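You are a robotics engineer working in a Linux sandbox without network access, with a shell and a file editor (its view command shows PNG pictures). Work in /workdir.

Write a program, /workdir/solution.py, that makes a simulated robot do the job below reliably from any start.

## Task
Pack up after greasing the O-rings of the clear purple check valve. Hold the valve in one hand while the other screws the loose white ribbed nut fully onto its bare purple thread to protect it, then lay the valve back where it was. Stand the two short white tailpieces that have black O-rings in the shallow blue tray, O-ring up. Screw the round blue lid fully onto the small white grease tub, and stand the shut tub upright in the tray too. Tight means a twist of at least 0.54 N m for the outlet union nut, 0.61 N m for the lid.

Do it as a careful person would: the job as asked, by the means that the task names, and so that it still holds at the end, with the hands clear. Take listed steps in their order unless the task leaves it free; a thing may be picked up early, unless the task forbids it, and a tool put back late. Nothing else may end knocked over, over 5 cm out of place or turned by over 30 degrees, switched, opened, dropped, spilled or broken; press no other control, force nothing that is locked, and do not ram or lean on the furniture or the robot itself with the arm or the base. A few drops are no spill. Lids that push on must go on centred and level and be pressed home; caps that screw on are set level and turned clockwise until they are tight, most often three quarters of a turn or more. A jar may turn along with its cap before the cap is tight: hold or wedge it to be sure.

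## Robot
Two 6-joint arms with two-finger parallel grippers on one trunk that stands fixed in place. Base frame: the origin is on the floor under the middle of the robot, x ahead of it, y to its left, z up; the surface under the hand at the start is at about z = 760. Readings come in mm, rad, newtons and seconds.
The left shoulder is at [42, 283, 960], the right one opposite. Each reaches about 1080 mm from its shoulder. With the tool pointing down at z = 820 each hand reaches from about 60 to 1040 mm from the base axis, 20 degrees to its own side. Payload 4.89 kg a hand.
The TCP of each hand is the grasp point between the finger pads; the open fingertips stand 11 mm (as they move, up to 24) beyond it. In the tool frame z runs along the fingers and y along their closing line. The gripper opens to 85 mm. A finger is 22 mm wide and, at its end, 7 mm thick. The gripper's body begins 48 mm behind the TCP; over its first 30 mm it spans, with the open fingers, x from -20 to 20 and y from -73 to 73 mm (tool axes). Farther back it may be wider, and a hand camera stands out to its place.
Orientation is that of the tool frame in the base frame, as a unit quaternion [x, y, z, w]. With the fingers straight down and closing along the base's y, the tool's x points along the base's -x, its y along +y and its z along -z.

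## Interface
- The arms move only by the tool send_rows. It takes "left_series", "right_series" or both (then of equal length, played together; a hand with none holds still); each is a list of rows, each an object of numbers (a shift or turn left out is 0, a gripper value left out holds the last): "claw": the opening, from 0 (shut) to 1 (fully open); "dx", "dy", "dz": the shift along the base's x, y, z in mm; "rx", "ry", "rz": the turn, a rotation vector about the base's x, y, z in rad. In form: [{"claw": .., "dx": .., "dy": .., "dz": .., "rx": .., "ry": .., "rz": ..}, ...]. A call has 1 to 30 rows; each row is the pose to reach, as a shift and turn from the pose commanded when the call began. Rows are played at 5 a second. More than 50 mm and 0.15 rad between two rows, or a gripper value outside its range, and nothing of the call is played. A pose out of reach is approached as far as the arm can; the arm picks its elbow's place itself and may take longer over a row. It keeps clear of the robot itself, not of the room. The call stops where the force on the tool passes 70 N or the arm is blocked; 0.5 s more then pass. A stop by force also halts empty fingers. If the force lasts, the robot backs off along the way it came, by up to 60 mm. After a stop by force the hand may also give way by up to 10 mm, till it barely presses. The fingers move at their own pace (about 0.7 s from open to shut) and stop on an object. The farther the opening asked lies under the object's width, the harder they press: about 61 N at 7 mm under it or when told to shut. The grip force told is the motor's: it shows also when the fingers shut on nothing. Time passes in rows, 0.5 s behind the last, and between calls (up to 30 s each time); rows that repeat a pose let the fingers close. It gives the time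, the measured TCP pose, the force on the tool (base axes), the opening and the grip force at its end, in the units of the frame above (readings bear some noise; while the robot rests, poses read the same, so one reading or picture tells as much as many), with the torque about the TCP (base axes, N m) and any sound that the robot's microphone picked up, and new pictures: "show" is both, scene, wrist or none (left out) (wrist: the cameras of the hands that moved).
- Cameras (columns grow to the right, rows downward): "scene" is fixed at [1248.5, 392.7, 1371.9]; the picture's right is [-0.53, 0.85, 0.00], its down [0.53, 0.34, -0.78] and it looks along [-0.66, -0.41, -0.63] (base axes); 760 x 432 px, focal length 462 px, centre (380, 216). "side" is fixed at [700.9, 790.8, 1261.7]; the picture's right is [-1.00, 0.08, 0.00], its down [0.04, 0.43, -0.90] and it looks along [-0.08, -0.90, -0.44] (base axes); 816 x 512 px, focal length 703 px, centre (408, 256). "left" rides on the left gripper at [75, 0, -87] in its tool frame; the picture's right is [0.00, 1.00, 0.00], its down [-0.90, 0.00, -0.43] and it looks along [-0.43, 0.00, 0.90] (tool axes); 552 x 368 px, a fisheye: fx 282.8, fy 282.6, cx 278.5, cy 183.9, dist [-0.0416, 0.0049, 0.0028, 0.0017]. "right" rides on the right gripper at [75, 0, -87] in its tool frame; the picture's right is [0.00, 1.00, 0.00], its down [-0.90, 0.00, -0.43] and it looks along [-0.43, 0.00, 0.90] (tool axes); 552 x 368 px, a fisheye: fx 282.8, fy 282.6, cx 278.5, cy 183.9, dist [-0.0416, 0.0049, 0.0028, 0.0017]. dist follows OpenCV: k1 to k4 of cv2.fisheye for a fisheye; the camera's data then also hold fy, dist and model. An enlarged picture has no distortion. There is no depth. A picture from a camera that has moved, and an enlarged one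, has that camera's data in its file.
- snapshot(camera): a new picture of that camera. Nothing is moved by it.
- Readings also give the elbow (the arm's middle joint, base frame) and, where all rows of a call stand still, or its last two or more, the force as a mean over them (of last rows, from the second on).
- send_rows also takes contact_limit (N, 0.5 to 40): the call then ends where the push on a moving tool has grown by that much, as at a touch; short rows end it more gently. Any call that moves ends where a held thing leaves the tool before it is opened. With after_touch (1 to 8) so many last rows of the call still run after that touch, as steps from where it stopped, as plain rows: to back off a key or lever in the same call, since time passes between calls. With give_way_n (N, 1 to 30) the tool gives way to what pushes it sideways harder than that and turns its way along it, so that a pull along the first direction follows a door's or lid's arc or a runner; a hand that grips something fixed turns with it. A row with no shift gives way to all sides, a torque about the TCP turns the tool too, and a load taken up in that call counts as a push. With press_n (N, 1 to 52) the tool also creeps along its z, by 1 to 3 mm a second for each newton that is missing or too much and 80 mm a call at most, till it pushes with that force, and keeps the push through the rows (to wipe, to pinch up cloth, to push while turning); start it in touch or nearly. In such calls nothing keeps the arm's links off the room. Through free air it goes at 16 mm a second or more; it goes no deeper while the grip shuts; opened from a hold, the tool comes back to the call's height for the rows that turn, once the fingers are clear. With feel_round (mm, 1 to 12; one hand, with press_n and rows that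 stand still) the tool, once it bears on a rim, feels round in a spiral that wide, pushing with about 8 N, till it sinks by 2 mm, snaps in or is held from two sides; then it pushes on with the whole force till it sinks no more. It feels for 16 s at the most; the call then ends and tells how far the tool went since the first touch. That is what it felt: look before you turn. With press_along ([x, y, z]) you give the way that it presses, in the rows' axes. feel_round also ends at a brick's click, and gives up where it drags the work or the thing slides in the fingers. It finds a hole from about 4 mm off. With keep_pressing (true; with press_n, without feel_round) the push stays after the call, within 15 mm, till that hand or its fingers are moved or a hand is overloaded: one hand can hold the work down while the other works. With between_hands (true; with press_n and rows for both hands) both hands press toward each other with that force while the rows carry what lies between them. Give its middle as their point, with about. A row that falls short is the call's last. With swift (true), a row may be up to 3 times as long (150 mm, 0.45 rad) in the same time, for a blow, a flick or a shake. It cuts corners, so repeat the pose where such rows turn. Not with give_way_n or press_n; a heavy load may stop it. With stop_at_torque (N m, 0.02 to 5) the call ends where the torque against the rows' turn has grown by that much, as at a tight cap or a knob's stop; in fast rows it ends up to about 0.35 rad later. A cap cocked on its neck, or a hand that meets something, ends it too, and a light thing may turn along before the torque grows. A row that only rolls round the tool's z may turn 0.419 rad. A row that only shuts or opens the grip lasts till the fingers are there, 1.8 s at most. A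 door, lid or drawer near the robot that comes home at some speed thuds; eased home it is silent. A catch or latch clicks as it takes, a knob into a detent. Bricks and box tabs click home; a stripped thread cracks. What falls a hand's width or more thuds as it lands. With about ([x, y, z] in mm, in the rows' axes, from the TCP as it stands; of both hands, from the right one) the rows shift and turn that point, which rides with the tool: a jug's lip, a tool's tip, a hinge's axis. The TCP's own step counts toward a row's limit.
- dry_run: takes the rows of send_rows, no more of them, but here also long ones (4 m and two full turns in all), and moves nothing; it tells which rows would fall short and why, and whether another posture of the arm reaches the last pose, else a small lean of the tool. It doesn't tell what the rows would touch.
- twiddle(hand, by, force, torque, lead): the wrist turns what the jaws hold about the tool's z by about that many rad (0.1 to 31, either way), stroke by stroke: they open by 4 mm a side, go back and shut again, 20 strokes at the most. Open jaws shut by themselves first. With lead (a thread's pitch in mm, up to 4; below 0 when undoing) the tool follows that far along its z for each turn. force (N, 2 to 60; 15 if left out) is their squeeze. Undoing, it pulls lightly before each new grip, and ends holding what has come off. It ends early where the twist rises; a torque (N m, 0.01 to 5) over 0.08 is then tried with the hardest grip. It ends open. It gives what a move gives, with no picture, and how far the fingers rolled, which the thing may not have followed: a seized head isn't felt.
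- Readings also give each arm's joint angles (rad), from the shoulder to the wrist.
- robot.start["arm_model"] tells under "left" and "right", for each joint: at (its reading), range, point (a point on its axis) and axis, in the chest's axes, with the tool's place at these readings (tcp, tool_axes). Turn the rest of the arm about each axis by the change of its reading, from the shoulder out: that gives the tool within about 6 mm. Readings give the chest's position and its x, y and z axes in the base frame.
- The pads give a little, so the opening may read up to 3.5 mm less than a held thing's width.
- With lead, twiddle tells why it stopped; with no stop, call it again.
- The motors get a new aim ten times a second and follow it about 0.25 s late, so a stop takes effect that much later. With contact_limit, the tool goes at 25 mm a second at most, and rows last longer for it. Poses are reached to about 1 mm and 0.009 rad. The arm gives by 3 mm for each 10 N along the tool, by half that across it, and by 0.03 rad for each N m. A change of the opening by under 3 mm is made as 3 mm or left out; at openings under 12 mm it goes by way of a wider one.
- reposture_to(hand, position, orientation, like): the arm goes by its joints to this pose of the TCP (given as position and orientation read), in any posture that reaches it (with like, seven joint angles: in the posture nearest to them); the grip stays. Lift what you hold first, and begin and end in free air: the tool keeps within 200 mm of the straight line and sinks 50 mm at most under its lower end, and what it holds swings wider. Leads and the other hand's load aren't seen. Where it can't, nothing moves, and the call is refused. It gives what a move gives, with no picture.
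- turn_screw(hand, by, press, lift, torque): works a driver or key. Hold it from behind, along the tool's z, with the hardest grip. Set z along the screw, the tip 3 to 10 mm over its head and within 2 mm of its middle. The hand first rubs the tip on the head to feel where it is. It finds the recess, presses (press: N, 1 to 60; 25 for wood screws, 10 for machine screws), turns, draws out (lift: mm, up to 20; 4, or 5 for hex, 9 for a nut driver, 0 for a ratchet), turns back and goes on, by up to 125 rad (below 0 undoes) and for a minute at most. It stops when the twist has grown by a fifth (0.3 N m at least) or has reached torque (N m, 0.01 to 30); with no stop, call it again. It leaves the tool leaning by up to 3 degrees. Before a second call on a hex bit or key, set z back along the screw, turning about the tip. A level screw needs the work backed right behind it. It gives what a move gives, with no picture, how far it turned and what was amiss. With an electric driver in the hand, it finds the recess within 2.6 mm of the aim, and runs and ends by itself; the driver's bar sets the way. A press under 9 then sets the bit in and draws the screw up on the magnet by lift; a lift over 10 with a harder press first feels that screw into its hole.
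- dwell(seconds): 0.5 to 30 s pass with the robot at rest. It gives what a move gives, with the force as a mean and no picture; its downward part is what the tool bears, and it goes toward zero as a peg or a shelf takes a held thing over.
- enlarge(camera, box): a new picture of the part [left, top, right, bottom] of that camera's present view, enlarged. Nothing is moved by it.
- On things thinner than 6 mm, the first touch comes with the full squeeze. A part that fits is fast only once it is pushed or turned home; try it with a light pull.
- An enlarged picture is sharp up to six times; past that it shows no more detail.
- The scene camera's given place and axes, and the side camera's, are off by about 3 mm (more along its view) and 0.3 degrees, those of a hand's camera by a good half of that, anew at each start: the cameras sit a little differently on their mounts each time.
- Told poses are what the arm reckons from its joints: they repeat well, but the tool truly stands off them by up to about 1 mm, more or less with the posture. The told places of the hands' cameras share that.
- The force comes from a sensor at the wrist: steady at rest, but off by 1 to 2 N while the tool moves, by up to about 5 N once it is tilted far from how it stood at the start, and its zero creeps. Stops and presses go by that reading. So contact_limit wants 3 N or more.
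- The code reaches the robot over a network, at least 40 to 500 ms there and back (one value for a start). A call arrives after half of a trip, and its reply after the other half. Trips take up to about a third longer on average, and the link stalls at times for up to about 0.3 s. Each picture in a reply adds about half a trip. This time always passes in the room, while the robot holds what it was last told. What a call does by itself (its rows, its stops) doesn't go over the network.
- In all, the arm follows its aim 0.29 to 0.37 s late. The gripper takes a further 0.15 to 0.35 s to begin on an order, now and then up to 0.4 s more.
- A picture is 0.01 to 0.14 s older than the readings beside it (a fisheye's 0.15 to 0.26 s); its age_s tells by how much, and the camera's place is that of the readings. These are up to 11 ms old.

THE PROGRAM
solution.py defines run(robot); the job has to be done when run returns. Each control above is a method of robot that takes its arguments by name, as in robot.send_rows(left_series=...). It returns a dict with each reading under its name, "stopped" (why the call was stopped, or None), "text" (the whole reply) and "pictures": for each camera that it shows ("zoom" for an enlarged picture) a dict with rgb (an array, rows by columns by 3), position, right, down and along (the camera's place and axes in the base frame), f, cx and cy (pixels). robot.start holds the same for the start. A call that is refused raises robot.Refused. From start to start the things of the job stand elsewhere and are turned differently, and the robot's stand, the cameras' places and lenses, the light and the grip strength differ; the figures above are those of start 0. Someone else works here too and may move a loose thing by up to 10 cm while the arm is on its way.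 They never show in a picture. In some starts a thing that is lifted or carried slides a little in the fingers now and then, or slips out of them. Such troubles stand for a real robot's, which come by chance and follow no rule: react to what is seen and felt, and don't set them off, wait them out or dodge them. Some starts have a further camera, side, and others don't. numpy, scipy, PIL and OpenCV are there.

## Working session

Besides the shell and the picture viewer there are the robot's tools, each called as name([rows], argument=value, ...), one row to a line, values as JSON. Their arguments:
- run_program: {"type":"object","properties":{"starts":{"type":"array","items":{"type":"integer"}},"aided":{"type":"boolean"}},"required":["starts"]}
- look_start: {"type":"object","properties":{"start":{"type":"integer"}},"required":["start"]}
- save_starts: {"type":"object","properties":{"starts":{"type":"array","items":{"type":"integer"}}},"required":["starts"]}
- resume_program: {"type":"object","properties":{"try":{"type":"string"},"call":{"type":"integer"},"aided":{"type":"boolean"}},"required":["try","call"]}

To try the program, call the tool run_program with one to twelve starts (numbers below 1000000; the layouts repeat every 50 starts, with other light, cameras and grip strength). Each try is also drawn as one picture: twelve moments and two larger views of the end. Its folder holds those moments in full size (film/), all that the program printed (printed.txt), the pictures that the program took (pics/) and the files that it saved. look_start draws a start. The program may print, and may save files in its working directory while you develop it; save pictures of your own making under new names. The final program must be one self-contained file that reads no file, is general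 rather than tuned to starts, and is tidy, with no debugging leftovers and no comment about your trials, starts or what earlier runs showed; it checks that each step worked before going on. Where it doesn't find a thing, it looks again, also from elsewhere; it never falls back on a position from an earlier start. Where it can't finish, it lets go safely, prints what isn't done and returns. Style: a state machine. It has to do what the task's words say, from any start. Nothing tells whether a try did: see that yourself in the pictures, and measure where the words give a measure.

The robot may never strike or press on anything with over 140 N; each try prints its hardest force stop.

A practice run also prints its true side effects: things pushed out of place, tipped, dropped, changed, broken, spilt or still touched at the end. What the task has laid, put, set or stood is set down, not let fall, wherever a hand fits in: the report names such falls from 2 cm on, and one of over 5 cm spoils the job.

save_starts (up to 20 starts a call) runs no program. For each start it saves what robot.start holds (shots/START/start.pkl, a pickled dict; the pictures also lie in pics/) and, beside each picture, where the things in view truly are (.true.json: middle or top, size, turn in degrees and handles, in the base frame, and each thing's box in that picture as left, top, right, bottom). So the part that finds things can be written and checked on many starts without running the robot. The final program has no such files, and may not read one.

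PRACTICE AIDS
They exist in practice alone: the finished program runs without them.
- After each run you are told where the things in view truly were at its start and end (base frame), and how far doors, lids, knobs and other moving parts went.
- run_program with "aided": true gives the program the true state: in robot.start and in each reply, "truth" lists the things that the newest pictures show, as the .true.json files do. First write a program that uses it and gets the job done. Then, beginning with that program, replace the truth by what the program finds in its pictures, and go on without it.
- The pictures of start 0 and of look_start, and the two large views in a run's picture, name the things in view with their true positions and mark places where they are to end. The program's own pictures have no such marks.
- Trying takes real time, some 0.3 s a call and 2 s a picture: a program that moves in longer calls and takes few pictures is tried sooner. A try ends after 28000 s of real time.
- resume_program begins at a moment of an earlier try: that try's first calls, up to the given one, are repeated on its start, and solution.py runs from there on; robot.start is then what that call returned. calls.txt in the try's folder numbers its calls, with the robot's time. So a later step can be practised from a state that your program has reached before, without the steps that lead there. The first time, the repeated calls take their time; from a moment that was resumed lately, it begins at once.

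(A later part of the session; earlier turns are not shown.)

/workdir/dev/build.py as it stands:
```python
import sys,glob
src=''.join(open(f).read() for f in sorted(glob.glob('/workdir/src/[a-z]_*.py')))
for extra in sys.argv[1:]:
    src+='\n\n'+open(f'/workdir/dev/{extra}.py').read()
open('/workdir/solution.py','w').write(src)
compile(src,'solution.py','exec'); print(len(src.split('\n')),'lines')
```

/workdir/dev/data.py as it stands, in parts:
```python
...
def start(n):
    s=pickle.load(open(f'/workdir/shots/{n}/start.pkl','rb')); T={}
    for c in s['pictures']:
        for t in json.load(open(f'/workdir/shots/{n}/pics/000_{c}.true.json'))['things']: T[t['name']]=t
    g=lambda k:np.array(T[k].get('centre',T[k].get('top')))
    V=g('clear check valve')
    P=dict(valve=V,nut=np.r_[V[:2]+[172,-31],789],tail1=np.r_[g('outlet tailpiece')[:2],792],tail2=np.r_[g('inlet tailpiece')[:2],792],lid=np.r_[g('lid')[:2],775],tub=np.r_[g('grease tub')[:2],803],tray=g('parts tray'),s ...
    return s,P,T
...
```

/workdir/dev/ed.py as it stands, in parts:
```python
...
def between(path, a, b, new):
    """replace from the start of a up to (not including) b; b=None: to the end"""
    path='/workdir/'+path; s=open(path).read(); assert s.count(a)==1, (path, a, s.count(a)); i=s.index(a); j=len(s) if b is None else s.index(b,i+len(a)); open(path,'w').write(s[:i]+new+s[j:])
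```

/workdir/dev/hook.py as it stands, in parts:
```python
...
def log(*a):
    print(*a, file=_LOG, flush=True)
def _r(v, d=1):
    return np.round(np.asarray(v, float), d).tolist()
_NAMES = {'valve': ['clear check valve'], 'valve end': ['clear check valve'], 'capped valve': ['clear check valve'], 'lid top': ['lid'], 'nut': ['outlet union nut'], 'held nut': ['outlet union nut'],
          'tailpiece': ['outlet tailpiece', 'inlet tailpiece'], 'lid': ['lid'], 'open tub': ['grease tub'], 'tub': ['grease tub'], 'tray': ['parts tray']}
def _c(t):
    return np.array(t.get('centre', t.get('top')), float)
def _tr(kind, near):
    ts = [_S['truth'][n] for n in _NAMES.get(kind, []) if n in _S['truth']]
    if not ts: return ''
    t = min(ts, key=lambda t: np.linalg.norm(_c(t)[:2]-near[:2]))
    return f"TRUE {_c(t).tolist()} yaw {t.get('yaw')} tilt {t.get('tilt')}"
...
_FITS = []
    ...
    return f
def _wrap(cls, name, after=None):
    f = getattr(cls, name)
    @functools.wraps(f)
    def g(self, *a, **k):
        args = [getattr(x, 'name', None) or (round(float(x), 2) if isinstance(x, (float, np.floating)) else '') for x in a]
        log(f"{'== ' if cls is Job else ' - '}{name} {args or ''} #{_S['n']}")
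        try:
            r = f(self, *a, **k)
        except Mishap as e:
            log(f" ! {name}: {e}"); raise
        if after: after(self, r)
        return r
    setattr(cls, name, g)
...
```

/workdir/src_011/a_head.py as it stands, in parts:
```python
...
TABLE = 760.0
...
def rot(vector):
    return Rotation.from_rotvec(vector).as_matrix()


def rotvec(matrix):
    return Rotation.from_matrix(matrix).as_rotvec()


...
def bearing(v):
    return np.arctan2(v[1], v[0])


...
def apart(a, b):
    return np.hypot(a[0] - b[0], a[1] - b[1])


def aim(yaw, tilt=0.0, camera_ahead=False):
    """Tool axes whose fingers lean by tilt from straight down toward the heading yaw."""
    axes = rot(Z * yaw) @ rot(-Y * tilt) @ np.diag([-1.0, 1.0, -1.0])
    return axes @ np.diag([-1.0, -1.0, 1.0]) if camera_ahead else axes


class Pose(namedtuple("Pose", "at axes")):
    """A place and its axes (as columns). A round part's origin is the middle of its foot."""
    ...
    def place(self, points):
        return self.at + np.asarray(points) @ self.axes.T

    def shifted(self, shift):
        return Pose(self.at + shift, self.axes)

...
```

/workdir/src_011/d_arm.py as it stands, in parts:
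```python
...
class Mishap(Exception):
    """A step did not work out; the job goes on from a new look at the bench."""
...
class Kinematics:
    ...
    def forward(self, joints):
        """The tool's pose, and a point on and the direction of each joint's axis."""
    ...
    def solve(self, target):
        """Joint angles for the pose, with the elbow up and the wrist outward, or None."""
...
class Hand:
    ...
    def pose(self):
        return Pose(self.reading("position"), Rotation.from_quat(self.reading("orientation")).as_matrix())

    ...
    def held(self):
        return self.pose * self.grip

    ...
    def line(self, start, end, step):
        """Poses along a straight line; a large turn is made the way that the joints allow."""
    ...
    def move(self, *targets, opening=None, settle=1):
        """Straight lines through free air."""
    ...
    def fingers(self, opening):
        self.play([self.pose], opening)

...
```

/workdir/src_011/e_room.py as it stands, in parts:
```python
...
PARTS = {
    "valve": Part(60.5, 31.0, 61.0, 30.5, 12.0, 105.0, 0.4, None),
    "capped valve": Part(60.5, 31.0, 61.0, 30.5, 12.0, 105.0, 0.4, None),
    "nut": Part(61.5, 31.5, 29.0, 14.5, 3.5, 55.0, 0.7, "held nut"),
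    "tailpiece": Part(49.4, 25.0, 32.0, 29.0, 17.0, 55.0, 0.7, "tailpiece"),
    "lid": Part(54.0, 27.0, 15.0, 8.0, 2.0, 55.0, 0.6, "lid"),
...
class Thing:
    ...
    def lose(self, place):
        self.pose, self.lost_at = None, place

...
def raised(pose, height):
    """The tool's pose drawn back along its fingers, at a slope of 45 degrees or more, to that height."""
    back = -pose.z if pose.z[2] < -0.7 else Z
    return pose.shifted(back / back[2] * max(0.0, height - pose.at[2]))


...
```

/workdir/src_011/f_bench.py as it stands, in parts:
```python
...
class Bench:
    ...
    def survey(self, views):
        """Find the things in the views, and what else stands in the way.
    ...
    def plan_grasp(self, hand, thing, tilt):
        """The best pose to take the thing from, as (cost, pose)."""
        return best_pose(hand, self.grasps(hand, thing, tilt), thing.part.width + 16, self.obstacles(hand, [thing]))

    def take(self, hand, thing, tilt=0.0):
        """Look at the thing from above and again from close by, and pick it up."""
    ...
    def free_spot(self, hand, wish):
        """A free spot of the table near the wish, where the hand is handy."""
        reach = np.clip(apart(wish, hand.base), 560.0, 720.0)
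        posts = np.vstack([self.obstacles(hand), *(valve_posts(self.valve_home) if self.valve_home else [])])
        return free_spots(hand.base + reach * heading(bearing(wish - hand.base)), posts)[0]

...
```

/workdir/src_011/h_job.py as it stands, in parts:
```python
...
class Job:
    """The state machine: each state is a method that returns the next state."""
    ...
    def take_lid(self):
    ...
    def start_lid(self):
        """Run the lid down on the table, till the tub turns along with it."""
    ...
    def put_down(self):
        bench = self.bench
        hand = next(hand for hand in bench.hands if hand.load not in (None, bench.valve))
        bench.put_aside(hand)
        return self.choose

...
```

run_program(starts=[21,22,23,24], aided=true)

```text
start 21: the program ran to its end; ended at 446 s after 235 calls; force stops 0; side effects: none; picture: runs/012_start21/film.png
truly, at the start (base frame, mm): clear check valve middle [691.0, -125.0, 791.0], turned 111.0 degrees; outlet tailpiece middle [820.0, -255.0, 776.0], turned 45.0 degrees; parts tray top [919.0, 5.0, 764.0], turned -136.0 degrees; inlet tailpiece middle [707.0, 28.0, 776.0], turned 45.0 degrees; grease tub middle [554.0, -214.0, 781.0], turned 66.0 degrees; lid middle [587.0, 49.0, 767.0], turned 45.0 degrees; inlet o-ring middle [707.0, 28.0, 791.0], turned 45.0 degrees; inlet union nut middle [634.0, -146.0, 791.0], turned -69.0 degrees; desk sign back leaf middle [756.0, 141.0, 807.0], turned to 0.0 degrees (shut -20.0, open 0.0); red desk sign middle [766.0, 124.0, 807.0], turned 29.0 degrees; outlet o-ring middle [820.0, -255.0, 791.0], turned 45.0 degrees
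truly, at the end (base frame, mm): clear check valve middle [689.0, -125.0, 791.0], turned 111.0 degrees; outlet tailpiece middle [924.0, -27.0, 780.0], turned -55.0 degrees; parts tray top [919.0, 5.0, 764.0], turned -136.0 degrees; inlet tailpiece middle [864.0, -11.0, 780.0], turned 15.0 degrees; grease tub middle [936.0, 42.0, 785.0], turned -40.0 degrees; inlet union nut middle [632.0, -147.0, 791.0], turned -69.0 degrees; desk sign back leaf middle [756.0, 141.0, 807.0], turned to 0.0 degrees (shut -20.0, open 0.0); red desk sign middle [766.0, 124.0, 807.0], turned 29.0 degrees; outlet union nut middle [747.0, -103.0, 792.0], turned 111.0 degrees
truly, parts that move: desk sign back leaf turns from -20 (shut) to 0 (open) degrees: 0 at the start, 0 to 0 on the way, 0 at the end; gauge needle turns from 0 (shut) to 240 (open) degrees: -0 at the start, -0 to -0 on the way, -0 at the end; tester bleed button slides from 0 (shut) to 4 (open) mm: -0 at the start, -0 to -0 on the way, -0 at the end; valve flap turns from 0 (shut) to 50 (open) degrees: -0 at the start, -0 to -0 on the way, -0 at the end
END t 445.5 calls 235 cpu 26.6

start 22: the program ran to its end; ended at 484 s after 258 calls; force stops 0; side effects: none; picture: runs/012_start22/film.png
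truly, at the start (base frame, mm): clear check valve middle [691.0, -54.0, 791.0], turned 111.0 degrees; outlet tailpiece middle [820.0, -184.0, 776.0], turned 45.0 degrees; parts tray top [937.0, 94.0, 764.0], turned 46.0 degrees; inlet tailpiece middle [707.0, 99.0, 776.0], turned 45.0 degrees; grease tub middle [450.0, -120.0, 781.0], turned -58.0 degrees; outlet o-ring middle [820.0, -184.0, 791.0], turned 45.0 degrees; desk sign back leaf middle [756.0, 212.0, 807.0], turned to 0.0 degrees (shut -20.0, open 0.0); red desk sign middle [766.0, 194.0, 807.0], turned 29.0 degrees; inlet o-ring middle [707.0, 99.0, 791.0], turned 45.0 degrees; lid middle [587.0, 120.0, 767.0], turned 45.0 degrees; inlet union nut middle [634.0, -76.0, 791.0], turned -69.0 degrees; outlet union nut middle [863.0, -85.0, 774.0], turned 45.0 degrees; long pipe stub middle [892.0, 396.0, 777.0], turned -134.0 degrees; blue parts tray middle [937.0, 94.0, 770.0], turned 46.0 degrees
truly, at the end (base frame, mm): clear check valve middle [690.0, -54.0, 791.0], turned 111.0 degrees; outlet tailpiece middle [942.0, 63.0, 780.0], turned -53.0 degrees; parts tray top [937.0, 94.0, 764.0], turned 46.0 degrees; inlet tailpiece middle [882.0, 76.0, 780.0], turned 55.0 degrees; grease tub middle [954.0, 132.0, 785.0], turned -162.0 degrees; desk sign back leaf middle [756.0, 212.0, 807.0], turned to 0.0 degrees (shut -20.0, open 0.0); inlet union nut middle [633.0, -76.0, 791.0], turned -69.0 degrees; red desk sign middle [766.0, 194.0, 807.0], turned 29.0 degrees
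truly, parts that move: desk sign back leaf turns from -20 (shut) to 0 (open) degrees: 0 at the start, 0 to 0 on the way, 0 at the end; gauge needle turns from 0 (shut) to 240 (open) degrees: -0 at the start, -0 to -0 on the way, -0 at the end; valve flap turns from 0 (shut) to 50 (open) degrees: -0 at the start, -0 to -0 on the way, -0 at the end
stow: the left hand did not get to [918.  80. 910.]: None
END t 483.9 calls 258 cpu 34.7

start 23: the program ran to its end; ended at 471 s after 230 calls; force stops 0; side effects: none; picture: runs/012_start23/film.png
truly, at the start (base frame, mm): clear check valve middle [691.0, -54.0, 791.0], turned 111.0 degrees; outlet tailpiece middle [820.0, -184.0, 776.0], turned 45.0 degrees; parts tray top [938.0, 65.0, 764.0], turned 161.0 degrees; inlet tailpiece middle [707.0, 99.0, 776.0], turned 45.0 degrees; grease tub middle [433.0, 14.0, 781.0], turned -47.0 degrees; outlet o-ring middle [820.0, -184.0, 791.0], turned 45.0 degrees; inlet union nut middle [634.0, -76.0, 791.0], turned -69.0 degrees; outlet union nut middle [863.0, -85.0, 774.0], turned 45.0 degrees; lid middle [587.0, 120.0, 767.0], turned 45.0 degrees; inlet o-ring middle [707.0, 99.0, 791.0], turned 45.0 degrees; desk sign back leaf middle [756.0, 212.0, 807.0], turned to 0.0 degrees (shut -20.0, open 0.0); red desk sign middle [766.0, 194.0, 807.0], turned 29.0 degrees
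truly, at the end (base frame, mm): clear check valve middle [692.0, -56.0, 791.0], turned 111.0 degrees; outlet tailpiece middle [880.0, 56.0, 780.0], turned 85.0 degrees; parts tray top [938.0, 65.0, 764.0], turned 161.0 degrees; inlet tailpiece middle [923.0, 98.0, 780.0], turned 45.0 degrees; grease tub middle [968.0, 43.0, 785.0], turned -152.0 degrees; desk sign back leaf middle [756.0, 212.0, 807.0], turned to 0.0 degrees (shut -20.0, open 0.0); inlet union nut middle [635.0, -78.0, 791.0], turned -69.0 degrees; red desk sign middle [766.0, 194.0, 807.0], turned 29.0 degrees
truly, parts that move: desk sign back leaf turns from -20 (shut) to 0 (open) degrees: 0 at the start, 0 to 0 on the way, 0 at the end; gauge needle turns from 0 (shut) to 240 (open) degrees: -0 at the start, -0 to -0 on the way, -0 at the end; valve flap turns from 0 (shut) to 50 (open) degrees: -0 at the start, -0 to -0 on the way, -0 at the end
END t 470.8 calls 230 cpu 26.0

start 24: the program ran to its end; ended at 709 s after 304 calls; force stops 0; side effects: none; picture: runs/012_start24/film.png
truly, at the start (base frame, mm): clear check valve middle [726.0, -19.0, 791.0], turned 111.0 degrees; outlet tailpiece middle [856.0, -149.0, 776.0], turned 45.0 degrees; parts tray top [977.0, 124.0, 764.0], turned -125.0 degrees; inlet tailpiece middle [742.0, 134.0, 776.0], turned 45.0 degrees; grease tub middle [465.0, 105.0, 781.0], turned -91.0 degrees; inlet union nut middle [669.0, -40.0, 791.0], turned -69.0 degrees; outlet o-ring middle [856.0, -149.0, 791.0], turned 45.0 degrees; lid middle [622.0, 155.0, 767.0], turned 45.0 degrees; desk sign back leaf middle [792.0, 247.0, 807.0], turned to 0.0 degrees (shut -20.0, open 0.0); red desk sign middle [802.0, 230.0, 807.0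], turned 29.0 degrees; inlet o-ring middle [742.0, 134.0, 791.0], turned 45.0 degrees; outlet union nut middle [898.0, -50.0, 774.0], turned 45.0 degrees
truly, at the end (base frame, mm): clear check valve middle [729.0, -20.0, 791.0], turned 111.0 degrees; outlet tailpiece middle [989.0, 95.0, 780.0], turned 76.0 degrees; parts tray top [977.0, 124.0, 764.0], turned -125.0 degrees; inlet tailpiece middle [927.0, 97.0, 780.0], turned 75.0 degrees; grease tub middle [988.0, 165.0, 785.0], turned 134.0 degrees; desk sign back leaf middle [792.0, 247.0, 807.0], turned to 0.0 degrees (shut -20.0, open 0.0); red desk sign middle [802.0, 230.0, 807.0], turned 29.0 degrees; inlet union nut middle [672.0, -43.0, 791.0], turned -69.0 degrees
truly, parts that move: desk sign back leaf turns from -20 (shut) to 0 (open) degrees: 0 at the start, 0 to 0 on the way, 0 at the end; valve flap turns from 0 (shut) to 50 (open) degrees: -0 at the start, -0 to -0 on the way, -0 at the end
take_lid: the lid slipped out of the left hand
stow: the tub slipped out of the left hand
END t 708.3 calls 304 cpu 69.2
```

```bash
cd /workdir; cat dev/lg.py; grep -n -B12 -A8 '^ ! stow' runs/012_start22/log.txt | cut -c1-260
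```

```text
# lg.py RUN from to [grep] : compact log
import sys,re,glob
run=glob.glob(f'/workdir/runs/{sys.argv[1]}')[0]; a=int(sys.argv[2]); b=int(sys.argv[3]); pat=sys.argv[4] if len(sys.argv)>4 else None; n=0
for l in open(run+'/log.txt'):
    m=re.match(r'\s+#(\d+)',l)
    if m: n=int(m[1])
    if not a<=n<=b: continue
    if re.match(r' - (turn|park|find_|regrip)',l) or ' enlarge ' in l or ' snapshot ' in l: continue
    if pat and not re.search(pat,l): continue
    l=re.sub(r"'about': \[.*?\],? ?",'',l); l=l.replace("'contact_limit'",'cl').replace("'press_n'",'pr').replace("'stop_at_torque'",'st').replace("{'seconds': 0.5}",'dw')
    l=re.sub(r"; the commanded pose is now the measured one",'',l); l=l.replace('stopped in row','STOP').replace(' hand): the',')')
    l=re.sub(r' grip \[.*?camerr \[.*?\]','',l) if '-> None' not in l else l
    l=re.sub(r'(\d)\.0\b',r'\1',l).replace(', ',',').strip()
    print(l[:int(sys.argv[5]) if len(sys.argv)>5 else 170])
273-   #126 t=258.0 L n=12  p=[794.5, -175.0, 884.3] F=[0.9, 1.9, -0.3] T=[-0.23, 0.11, -0.14] o=66.1 g=0.0 j6=-2.831 
274-   #127 enlarge {'camera': 'left', 'box': [206, 110, 347, 250]}
275-   MEASURE tailpiece guess [824.0, -182.0, 760.0] -> [821.18, -183.03, 760.19] z [0.0, 0.0, 1.0] yaw 0.0 support 1.00 TRUE [820.0, -184.0, 776.0] yaw 45.0 tilt 0
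276-   #128 t=259.6 L n=4  p=[817.0, -181.8, 830.0] F=[0.3, 1.3, -0.4] T=[-0.17, 0.02, -0.1] o=66.1 g=0.1 j6=-2.836 
277-   #129 enlarge {'camera': 'left', 'box': [185, 132, 369, 316]}
278-   MEASURE tailpiece guess [821.2, -183.0, 760.0] -> [821.25, -182.91, 759.82] z [0.0, 0.0, 1.0] yaw 0.0 support 0.99 TRUE [820.0, -184.0, 776.0] yaw 45.0 tilt 0
279-   #130 t=262.2 L n=9 {'contact_limit': 5.0} p=[815.8, -181.4, 800.2] F=[0.6, 1.7, -0.2] T=[-0.22, 0.07, -0.11] o=66.1 g=0.1 j6=-2.827 
280-   #131 t=264.5 L n=2  p=[815.7, -181.5, 800.4] F=[0.8, 1.6, -0.4] T=[-0.21, 0.1, -0.11] o=49.3 g=53.7 j6=-2.827 
281-   #132 t=265.4 L n=1  p=[816.3, -181.7, 829.0] F=[0.9, 1.5, -1.1] T=[-0.2, 0.06, -0.12] o=49.3 g=53.6 j6=-2.827 
282-      ~ outlet tailpiece [821.0, -183.0, 804.0] yaw 45.0 tilt 0 in left [-5.6, 0.2, 24.8]
283-   #133 t=267.6 L n=15  p=[838.4, -81.7, 895.8] F=[0.8, 1.0, -0.2] T=[-0.13, 0.11, -0.08] o=49.3 g=53.5 j6=-3.063 
284-      ~ outlet tailpiece [843.0, -84.0, 871.0] yaw 38.0 tilt 0 in left [-5.5, 0.6, 24.7]
285: ! stow: the left hand did not get to [918.  80. 910.]: None
286-== recover  #133
287-   #134 t=269.1 L n=4  p=[838.1, -82.0, 935.6] F=[0.8, 1.0, -0.7] T=[-0.14, 0.09, -0.09] o=49.3 g=53.4 j6=-3.061 
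288-      ~ outlet tailpiece [843.0, -84.0, 911.0] yaw 38.0 tilt 0 in left [-5.2, 0.2, 24.6]
289-== survey  #134
290- - park ['left'] #134
291-   #135 t=275.4 L n=28  p=[470.0, 330.2, 1039.7] F=[-0.3, -0.3, -0.7] T=[0.04, -0.07, -0.01] o=49.3 g=53.4 j6=-0.11 
292-      ~ outlet tailpiece [475.0, 330.0, 1015.0] yaw -120.0 tilt 24 in left [-5.0, -0.2, 24.7]
293- - park ['right'] #135
```

```bash
cd /workdir; grep -n -E '^(==| !| - (examine|quarter|part|put_aside|bring)|     (->|SURVEY|clutter))' runs/012_start24/log.txt | cut -c1-220
```

```text
1:== survey  #0
21:     SURVEY valve valve [743.7, -12.5, 790.5] [-0.89, -0.45, -0.0] TRUE [726.0, -19.0, 791.0] yaw 111.0 tilt 90
22:     SURVEY nut nut [894.0, -52.0, 760.0] [0.0, 0.0, 1.0] TRUE [898.0, -50.0, 774.0] yaw 45.0 tilt 0
23:     SURVEY first tailpiece tailpiece [740.0, 132.0, 760.0] [0.0, 0.0, 1.0] TRUE [742.0, 134.0, 776.0] yaw 45.0 tilt 0
24:     SURVEY second tailpiece tailpiece [852.0, -152.0, 760.0] [0.0, 0.0, 1.0] TRUE [856.0, -149.0, 776.0] yaw 45.0 tilt 0
25:     SURVEY lid lid [622.0, 154.0, 760.0] [0.0, 0.0, 1.0] TRUE [622.0, 155.0, 767.0] yaw 45.0 tilt 0
26:     SURVEY tub open tub [462.0, 112.0, 760.0] [0.0, 0.0, 1.0] TRUE [465.0, 105.0, 781.0] yaw -91.0 tilt 0
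27:     SURVEY tray tray [977.4, 124.7, 760.0] [0.0, 0.0, 1.0] TRUE [977.0, 124.0, 764.0] yaw -125.0 tilt None
28:     clutter 125
29:== take_valve  #14
30: - bring_near ['right', 'nut'] #14
43: - put_aside ['right'] #21
78:== take_nut  #41
116:== screw_nut  #60
245:== lay_valve  #113
268:== stow  #122
301:== stow  #140
334:== take_lid  #158
351: ! find_neck: the lid slipped out of the left hand
352: ! set_cap: the lid slipped out of the left hand
353: ! take_lid: the lid slipped out of the left hand
354:== recover  #166
355: - part  #166
358:== survey  #168
377: - examine ['lid', ''] #181
385:     -> []
386:     SURVEY valve capped valve [731.4, -21.8, 790.5] [0.94, 0.35, -0.0] TRUE [729.0, -20.0, 791.0] yaw 111.0 tilt 90
387:     SURVEY first tailpiece tailpiece [929.2, 94.9, 764.0] [0.0, 0.0, 1.0] TRUE [927.0, 97.0, 780.0] yaw 75.0 tilt 0
388:     SURVEY second tailpiece tailpiece [991.8, 94.2, 764.0] [0.0, 0.0, 1.0] TRUE [989.0, 95.0, 780.0] yaw 76.0 tilt 0
389:     SURVEY lid lid [588.9, 131.0, 760.0] [0.0, 0.0, 1.0] TRUE [588.0, 132.0, 767.0] yaw -41.0 tilt 0
390:     SURVEY tub open tub [462.0, 112.0, 760.0] [0.0, 0.0, 1.0] TRUE [465.0, 105.0, 781.0] yaw -91.0 tilt 0
391:     SURVEY tray tray [979.6, 122.5, 760.0] [0.0, 0.0, 1.0] TRUE [977.0, 124.0, 764.0] yaw -125.0 tilt None
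392:     clutter 122
393:== take_lid  #187
434:== start_lid  #206
451:== hold_tub  #213
464:== screw_lid  #220
524:== put_down  #243
525: - put_aside ['left'] #243
545:== stow  #252
562: ! stow: the tub slipped out of the left hand
563:== recover  #260
565:== survey  #261
584: - examine ['tub', ''] #274
592:     -> []
593:     SURVEY valve capped valve [731.4, -21.8, 790.5] [0.94, 0.35, -0.0] TRUE [729.0, -20.0, 791.0] yaw 111.0 tilt 90
594:     SURVEY first tailpiece tailpiece [929.2, 94.9, 764.0] [0.0, 0.0, 1.0] TRUE [927.0, 97.0, 780.0] yaw 75.0 tilt 0
595:     SURVEY second tailpiece tailpiece [991.8, 94.2, 764.0] [0.0, 0.0, 1.0] TRUE [989.0, 95.0, 780.0] yaw 76.0 tilt 0
596:     SURVEY tub tub [589.9, 59.1, 760.0] [0.0, 0.0, 1.0] TRUE [589.0, 60.0, 781.0] yaw 104.0 tilt 0
597:     SURVEY tray tray [979.6, 122.5, 760.0] [0.0, 0.0, 1.0] TRUE [977.0, 124.0, 764.0] yaw -125.0 tilt None
598:     clutter 127
599:== stow  #280
636:== inspect  #298
```

View /workdir/runs/012_start24/film.png

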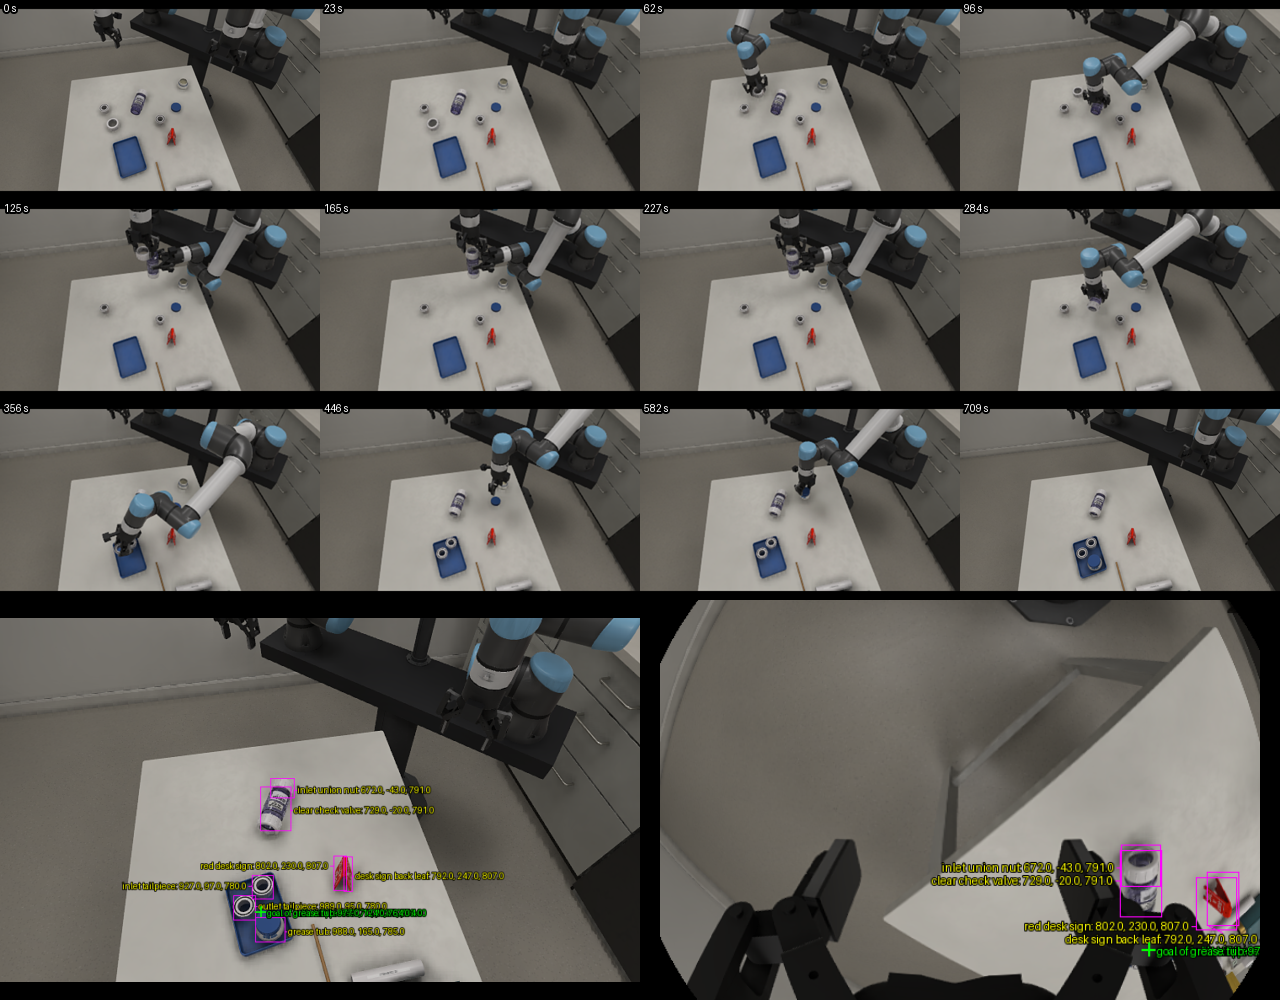

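```bash
cd /workdir; sed -n '334,351p;545,562p' runs/012_start24/log.txt | cut -c1-230; python dev/stats.py '012*' 0.75 | tail -40
```

```text
== take_lid  #158
 - park ['right'] #158
 - take ['left', 'lid'] #158
   #159 t=371.8 L n=12  p=[622.4, 154.0, 884.8] F=[-0.2, -0.4, -0.3] T=[0.09, -0.03, 0.03] o=69.9 g=0.1 j6=2.665 
   #160 enlarge {'camera': 'left', 'box': [209, 84, 349, 224]}
   MEASURE lid guess [622.0, 154.0, 760.0] -> [624.72, 154.45, 758.66] z [0.0, 0.0, 1.0] yaw 0.0 support 0.94 TRUE [622.0, 155.0, 767.0] yaw 45.0 tilt 0
   #161 t=374.3 L n=4  p=[624.1, 154.2, 809.4] F=[-0.8, 0.2, 0.2] T=[-0.01, -0.1, 0.02] o=69.9 g=0.1 j6=2.667 
   #162 enlarge {'camera': 'left', 'box': [177, 98, 381, 302]}
   MEASURE lid guess [624.7, 154.4, 760.0] -> [624.17, 154.7, 759.67] z [0.0, 0.0, 1.0] yaw 0.0 support 0.97 TRUE [622.0, 155.0, 767.0] yaw 45.0 tilt 0
   #163 t=377.6 L n=8 {'contact_limit': 5.0} p=[623.9, 154.4, 781.8] F=[0.0, -0.5, -0.5] T=[0.08, 0.01, 0.01] o=69.9 g=0.1 j6=2.655 
   #164 t=380.0 L n=2  p=[623.9, 154.4, 782.0] F=[-0.1, -0.9, -0.2] T=[0.13, 0.01, 0.01] o=54.0 g=38.4 j6=2.655 
   #165 t=381.2 L n=1  p=[624.2, 154.8, 809.2] F=[0.1, 0.3, -0.2] T=[-0.02, 0.02, 0.01] o=54.0 g=38.0 j6=2.655 
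      ~ lid [623.0, 156.0, 795.0] yaw 45.0 tilt 0 in left [-1.6, -0.2, 14.2]
 - set_cap  #165
 - find_neck  #165
   #166 t=385.2 L n=29  p=[567.3, 106.4, 861.0] F=[0.4, 0.1, 0.1] T=[-0.01, 0.05, 0.01] o=14.4 g=1.7 j6=1.072 ['stopped in row 16 (left hand): the held thing left the tool; the commanded pose is now the measured one']
      ~ lid [588.0, 132.0, 767.0] yaw -41.0 tilt 0
 ! find_neck: the lid slipped out of the left hand
== stow  #252
 - park ['right'] #252
 - take ['left', 'tub', 0.42] #252
   #253 t=592.5 L n=6  p=[594.0, 83.2, 885.5] F=[-1.2, -0.2, -0.5] T=[0.01, -0.15, 0.12] o=70.3 g=0.1 j6=1.649 
   #254 enlarge {'camera': 'left', 'box': [209, 113, 353, 257]}
   MEASURE tub guess [590.7, 59.5, 760.0] -> [590.38, 59.15, 760.17] z [0.0, 0.0, 1.0] yaw 0.0 support 0.89 TRUE [590.0, 60.0, 781.0] yaw 103.0 tilt 0
   #255 t=595.6 L n=4  p=[590.9, 64.6, 842.9] F=[-1.2, 0.7, -0.5] T=[-0.12, -0.13, 0.12] o=70.3 g=0.0 j6=1.681 
   #256 enlarge {'camera': 'left', 'box': [190, 130, 367, 307]}
   MEASURE tub guess [590.4, 59.2, 760.0] -> [590.55, 59.29, 760.2] z [0.0, 0.0, 1.0] yaw 0.0 support 1.00 TRUE [590.0, 60.0, 781.0] yaw 103.0 tilt 0
   #257 t=599.1 L n=9 {'contact_limit': 5.0} p=[591.2, 64.1, 814.4] F=[-1.0, 0.3, -0.1] T=[-0.03, -0.14, 0.09] o=70.3 g=0.0 j6=1.682 
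   #258 t=601.7 L n=2  p=[591.2, 64.4, 814.8] F=[-1.7, 0.5, -0.1] T=[-0.05, -0.21, 0.14] o=54.0 g=38.5 j6=1.688 
   #259 t=602.9 L n=1  p=[590.9, 64.4, 843.3] F=[-0.9, 0.1, -0.9] T=[-0.07, -0.1, 0.07] o=54.0 g=0.0 j6=1.686 
      ~ grease tub [590.0, 60.0, 788.0] yaw 104.0 tilt 1 in left [-18.6, 0.4, 52.3]
      ~ lid [590.0, 60.0, 806.0] yaw -54.0 tilt 1 in left [-11.2, 0.4, 35.9]
   #260 t=604.1 L n=21  p=[591.4, 67.3, 850.2] F=[-1.6, 0.6, -0.9] T=[-0.13, -0.19, 0.12] o=0.0 g=31.5 j6=1.681 ['stopped in row 1 (left hand): the held thing left the tool; the commanded pose is now the measured one']
      ~ grease tub [589.0, 60.0, 781.0] yaw 104.0 tilt 0 in left [-21.5, 1.6, 66.2]
      ~ lid [589.0, 60.0, 799.0] yaw -53.0 tilt 0 in left [-14.1, 1.6, 49.8]
 ! stow: the tub slipped out of the left hand
H held nut  21 sup [0.68 0.76 0.88] err [1.1 2.8] tilt 0.6 22#95:0.73/2/0 24#23:0.68/3/0
H lid  4 sup [0.9  0.9  0.93] err [1.2 1.7] tilt 2.1 
H lid top  6 sup [0.89 0.9  0.96] err [1.4 2.1] tilt 2.0 
H tailpiece  9 sup [0.88 0.96 1.  ] err [1.9 3.1] tilt 0.7 
H tub  12 sup [0.81 0.89 0.92] err [1.8 2.7] tilt 2.2 
H valve end  8 sup [0.79 0.82 0.86] err [2.2 3.9] tilt 1.1 
M capped valve  4 sup [0.72 0.73 0.78] err [1.6 3. ] tilt 0.0 21#108:0.72/1/0
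M lid  10 sup [0.94 0.94 0.97] err [2.4 3. ] tilt 0.0 
M nut  13 sup [0.97 0.97 0.98] err [2.5 3.5] tilt 0.0 
M open tub  10 sup [0.5  0.86 1.  ] err [1.4 3.6] tilt 0.0 21#157:0.50/4/0
M tailpiece  20 sup [0.99 0.99 1.  ] err [1.8 3.7] tilt 0.0 
M tailpiece tray 16 sup [0.96 1.   1.  ] err [2.1 3.8] tilt 0.0 
M tray  16 sup [0.67 0.68 0.76] err [2.1 5.4] tilt 0.0 21#139:0.68/1/0 22#165:0.72/1/0 22#254:0.73/2/0 24#149:0.67/3/0 24#300:0.68/5/0
M tub  14 sup [0.86 0.86 0.98] err [1.6 2.4] tilt 0.0 
M tub tray 8 sup [0.83 0.84 0.88] err [1.9 2.5] tilt 0.0 
M valve  12 sup [0.68 0.71 0.83] err [1.9 3.7] tilt 0.0 22#16:0.73/2/0 23#16:0.71/4/0 24#33:0.68/2/0
```

```bash
cd /workdir; cat > dev/t_wrap.py <<'E'
import re,glob,sys
for run in sorted(glob.glob('/workdir/runs/01[02]_start*')):
    out=[];cur=None
    for l in open(run+'/log.txt'):
        if l.startswith('=='): cur=None
        if l.startswith('== stow'): cur=[]; out.append(cur)
        if cur is None: continue
        m=re.match(r" - take \['(\w+)', '(.*?)', ([\d.]+)",l)
        if m: cur.append(m[1][0]+m[3])
        m=re.search(r"contact_limit': ([45]).*j6=(\S+)",l)
        if m and len(cur)<(2 if m[1]=='5' else 3): cur.append(round(float(m[2]),1))
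    print(run[-11:],out)
E
python dev/t_wrap.py
```

```text
010_start10 [['l0.1', 1.6, 1.8], ['l0.42', 2.3, -2.4], ['l0.42', 1.7], ['l0.42', -1.9, 2.5]]
010_start11 [['l0.1', 1.6, 2.3], ['l0.31', 2.8, 2.8], ['l0.31', 1.7, 2.3]]
010_start12 [['l0.51', -1.9, -2.6], ['l0.79', -2.7, -2.8], ['l0.59', 1.4, 2.3]]
010_start13 [['l0.42', -1.9, -2.4], ['r0.1', 1.6, -2.8], ['l0.0', 1.6, 2.2]]
010_start14 [['l0.21', -2.0, 2.5], ['r0.31', 1.6, -2.8], ['l0.1', 1.6, 2.3], ['l0.21', 1.8, 1.8], ['l0.31'], ['l0.21', 1.8, 1.9], ['l0.31'], ['l0.21', 1.8, 1.8], ['l0.31', 1.8, 1.8]]
010_start15 [['l0.21', -2.0, -2.2], ['l0.51', -2.6, -2.8], ['l0.51', 1.7, 2.2]]
010_start16 [['l0.1', 1.6, 1.9], ['r0.1', 1.6, 2.6], ['l0.42', 1.7, 2.6]]
010_start17 [['l0.51', -1.9, 2.7], ['l0.31', 2.8, 2.7], ['l0.31', 1.7, 2.4]]
010_start18 [['l0.0', -0.2, 0.8], ['r0.1', 1.6, 2.5], ['l0.1', 1.8, 2.5]]
010_start19 [['l0.1', 1.6, -2.3], ['r0.21', 1.6, 2.5], ['l0.31', 1.5, 2.3]]
010_start20 [['l0.42', -1.9, -2.7], ['l0.59', -2.8, 2.7], ['l0.59', 1.7, 2.7]]
/010_start9 [['l0.59', -1.9, -2.4], ['r0.31', 1.5, 1.9], ['l0.0', -0.2, -0.3]]
012_start21 [['r0.21', 1.6, 2.0], ['r0.51', 2.0, -2.1], ['l0.31', 1.5, 2.3]]
012_start22 [['l0.21', -2.0, -1.8], ['l0.42', -2.8], ['l0.42', 1.4, 2.8], ['l0.21', 1.8, 2.3]]
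012_start23 [['l0.59', -1.9, -2.0], ['l0.42', -2.8, -2.4], ['l0.42', 1.7, 2.6]]
012_start24 [['l0.21', 1.6, 2.1], ['l0.42', 2.5, 2.8], ['l0.42', 1.7], ['l0.42', 1.9, 2.3]]
```

```bash
cd /workdir/dev; cat ed.py; python - <<'E'
from ed import *
between('../src/d_arm.py','    def line(self','        turns = [rotvec','''    def line(self, start, end, step):
        """Poses along a straight line; the turn is made the way round that the joints allow."""
        turn = rotvec(end.axes @ start.axes.T)
        shares = np.linspace(0, 1, 17)
        first, last = self.arm.solve(start), self.arm.solve(end)
        first = self.joints if first is None else first
        if np.linalg.norm(turn) < 0.4 and (last is None or abs(last[5] - first[5]) < np.pi):
            axes = [rot(u * turn) @ start.axes for u in shares]
        elif last is None:
            raise Mishap(f"the {self.name} hand cannot reach {end.at.round()}")
        else:
            axes = [self.arm.forward(first + u * (last - first))[0].axes for u in shares]
            axes[0], axes[-1] = start.axes, end.axes
''')
E
sed -n '/    def line/,/return poses/p' ../src/d_arm.py
cat > inject.py <<'E'
# ======== dev fault injection: scenario = start // 50
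import os, re as _re
_START = int(_re.search(r'start(\d+)', os.getcwd())[1]) if _re.search(r'start(\d+)', os.getcwd()) else 0
_K = _START // 50
def _true(names):
    return [(n, _c(t).tolist(), t.get('yaw'), t.get('tilt')) for n, t in _S['truth'].items() if n in names]
def _drop(job, thing, lean, height, where=(560.0, -120.0), hand=None):
    bench = job.bench
    hand = hand or min(bench.hands, key=lambda h: apart(h.base, thing.pose.at))
    bench.take(hand, thing, np.radians(45) if bench.plan_grasp(hand, thing, np.radians(45))[0] < 20 else np.radians(34))
    spot = bench.free_spot(hand, np.array([*where, TABLE]))
    hand.move(raised(hand.pose, TABLE + 200))
    hand.move(Pose(spot + 240 * Z, aim(bearing(spot - hand.base), 0.3)))
    hand.move(Pose(spot + max(height, 200) * Z, aim(bearing(spot - hand.base), np.radians(lean))))
    hand.move(Pose(spot + height * Z, aim(bearing(spot - hand.base), np.radians(lean))))
    log('INJECT drop', thing.name, 'axis', _r(hand.held.z, 2))
    hand.load = None
    hand.fingers(85.0)
    thing.lose(hand.pose.at)
    hand.move(hand.pose.shifted(80 * Z))
def _loop(job, state, stop):
    for _ in range(25):
        try:
            state = state()
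        except Mishap as m:
            print(state.__name__, m); state = job.recover
        if state is None or stop(state): break
    print('ended in', state and state.__name__)
def _topple(job):
    bench = job.bench
    job.survey()
    kind, lean, height = {1: ('tail', 55, 110), 2: ('tail', 88, 200), 3: ('nut', 55, 110), 4: ('nut', 88, 200), 5: ('lid', 88, 200),
                          6: ('lid', 55, 110), 7: ('tub', 55, 120), 8: ('tub', 88, 200)}[_K]
    thing = {'tail': bench.tailpieces[0], 'nut': bench.nut, 'lid': bench.lid, 'tub': bench.tub}[kind]
    if kind == 'tub':
        job.take_lid(); job.start_lid(); job.lid_tight = True; job.put_down()
    _drop(job, thing, lean, height)
    _loop(job, job.recover, lambda s: s.__name__ in ('take_valve', 'give_up'))
    print(_true(_NAMES[thing.kind]))
_jobrun = Job.run
def _injected(job):
    if 1 <= _K <= 8: return _topple(job)
    _jobrun(job)
Job.run = _injected
E
cd ..; python - <<'E'
import re
s=open('dev/hook.py').read()
if '_any0' not in s:
    s=s.replace("def _wrap(cls",'''_any0 = measure_any_way
def measure_any_way(views, kind, place):
    t0 = _time.process_time(); f = _any0(views, kind, place)
    log(f"   ANY {kind} place {_r(place)} -> mid {_r(f.pose.place(PARTS[kind].height/2*Z), 1)} z {_r(f.pose.z, 2)} support {f.support:.2f} hits {f.hits} cpu {_time.process_time()-t0:.1f} {_tr(kind, f.pose.at)}")
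    _FITS.append(dict(n=_S['n'], kind=kind, any=True, place=place, pose=tuple(f.pose), eye=[v.eye for v in views], support=f.support, truth=dict(_S['truth'])))
    return f
def _wrap(cls''')
    open('dev/hook.py','w').write(s)
E
python dev/build.py hook inject; ls runs/012_start24 | head
```

```text
def sub(path, old, new):
    path='/workdir/'+path; s=open(path).read(); assert s.count(old)==1, (path, old[:70], s.count(old)); open(path,'w').write(s.replace(old,new))
def between(path, a, b, new):
    """replace from the start of a up to (not including) b; b=None: to the end"""
    path='/workdir/'+path; s=open(path).read(); assert s.count(a)==1, (path, a, s.count(a)); i=s.index(a); j=len(s) if b is None else s.index(b,i+len(a)); open(path,'w').write(s[:i]+new+s[j:])
    def line(self, start, end, step):
        """Poses along a straight line; a large turn is made the way that the joints allow."""
        turn = rotvec(end.axes @ start.axes.T)
        shares = np.linspace(0, 1, 17)
        joints = [self.arm.solve(start), self.arm.solve(end)] if np.linalg.norm(turn) > 0.4 else None
        if joints is None:
            axes = [rot(u * turn) @ start.axes for u in shares]
        elif joints[1] is None:
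            raise Mishap(f"the {self.name} hand cannot reach {end.at.round()}")
        else:
            first = self.joints if joints[0] is None else joints[0]
            axes = [self.arm.forward(first + u * (joints[1] - first))[0].axes for u in shares]
            axes[0], axes[-1] = start.axes, end.axes
        turns = [rotvec(b @ a.T) for a, b in zip(axes, axes[1:])]
        count = int(max(1, np.ceil(np.linalg.norm(end.at - start.at) / step),
                        np.ceil(16 * np.linalg.norm(turns, axis=1).max() / 0.13)))
        poses = []
        for u in np.arange(1, count + 1) / count:
            k = min(int(16 * u), 15)
            poses.append(Pose(start.at + u * (end.at - start.at), rot((16 * u - k) * turns[k]) @ axes[k]))
        return poses
1942 lines
calls.txt
film
film.png
fits.pkl
log.txt
pics
printed.txt
solution.pyTraceback (most recent call last):
  File "<stdin>", line 2, in <module>
  File "/workdir/dev/ed.py", line 5, in between
    path='/workdir/'+path; s=open(path).read(); assert s.count(a)==1, (path, a, s.count(a)); i=s.index(a); j=len(s) if b is None else s.index(b,i+len(a)); open(path,'w').write(s[:i]+new+s[j:])
                             ~~~~^^^^^^
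FileNotFoundError: [Errno 2] No such file or directory: '/workdir/../src/d_arm.py'
```

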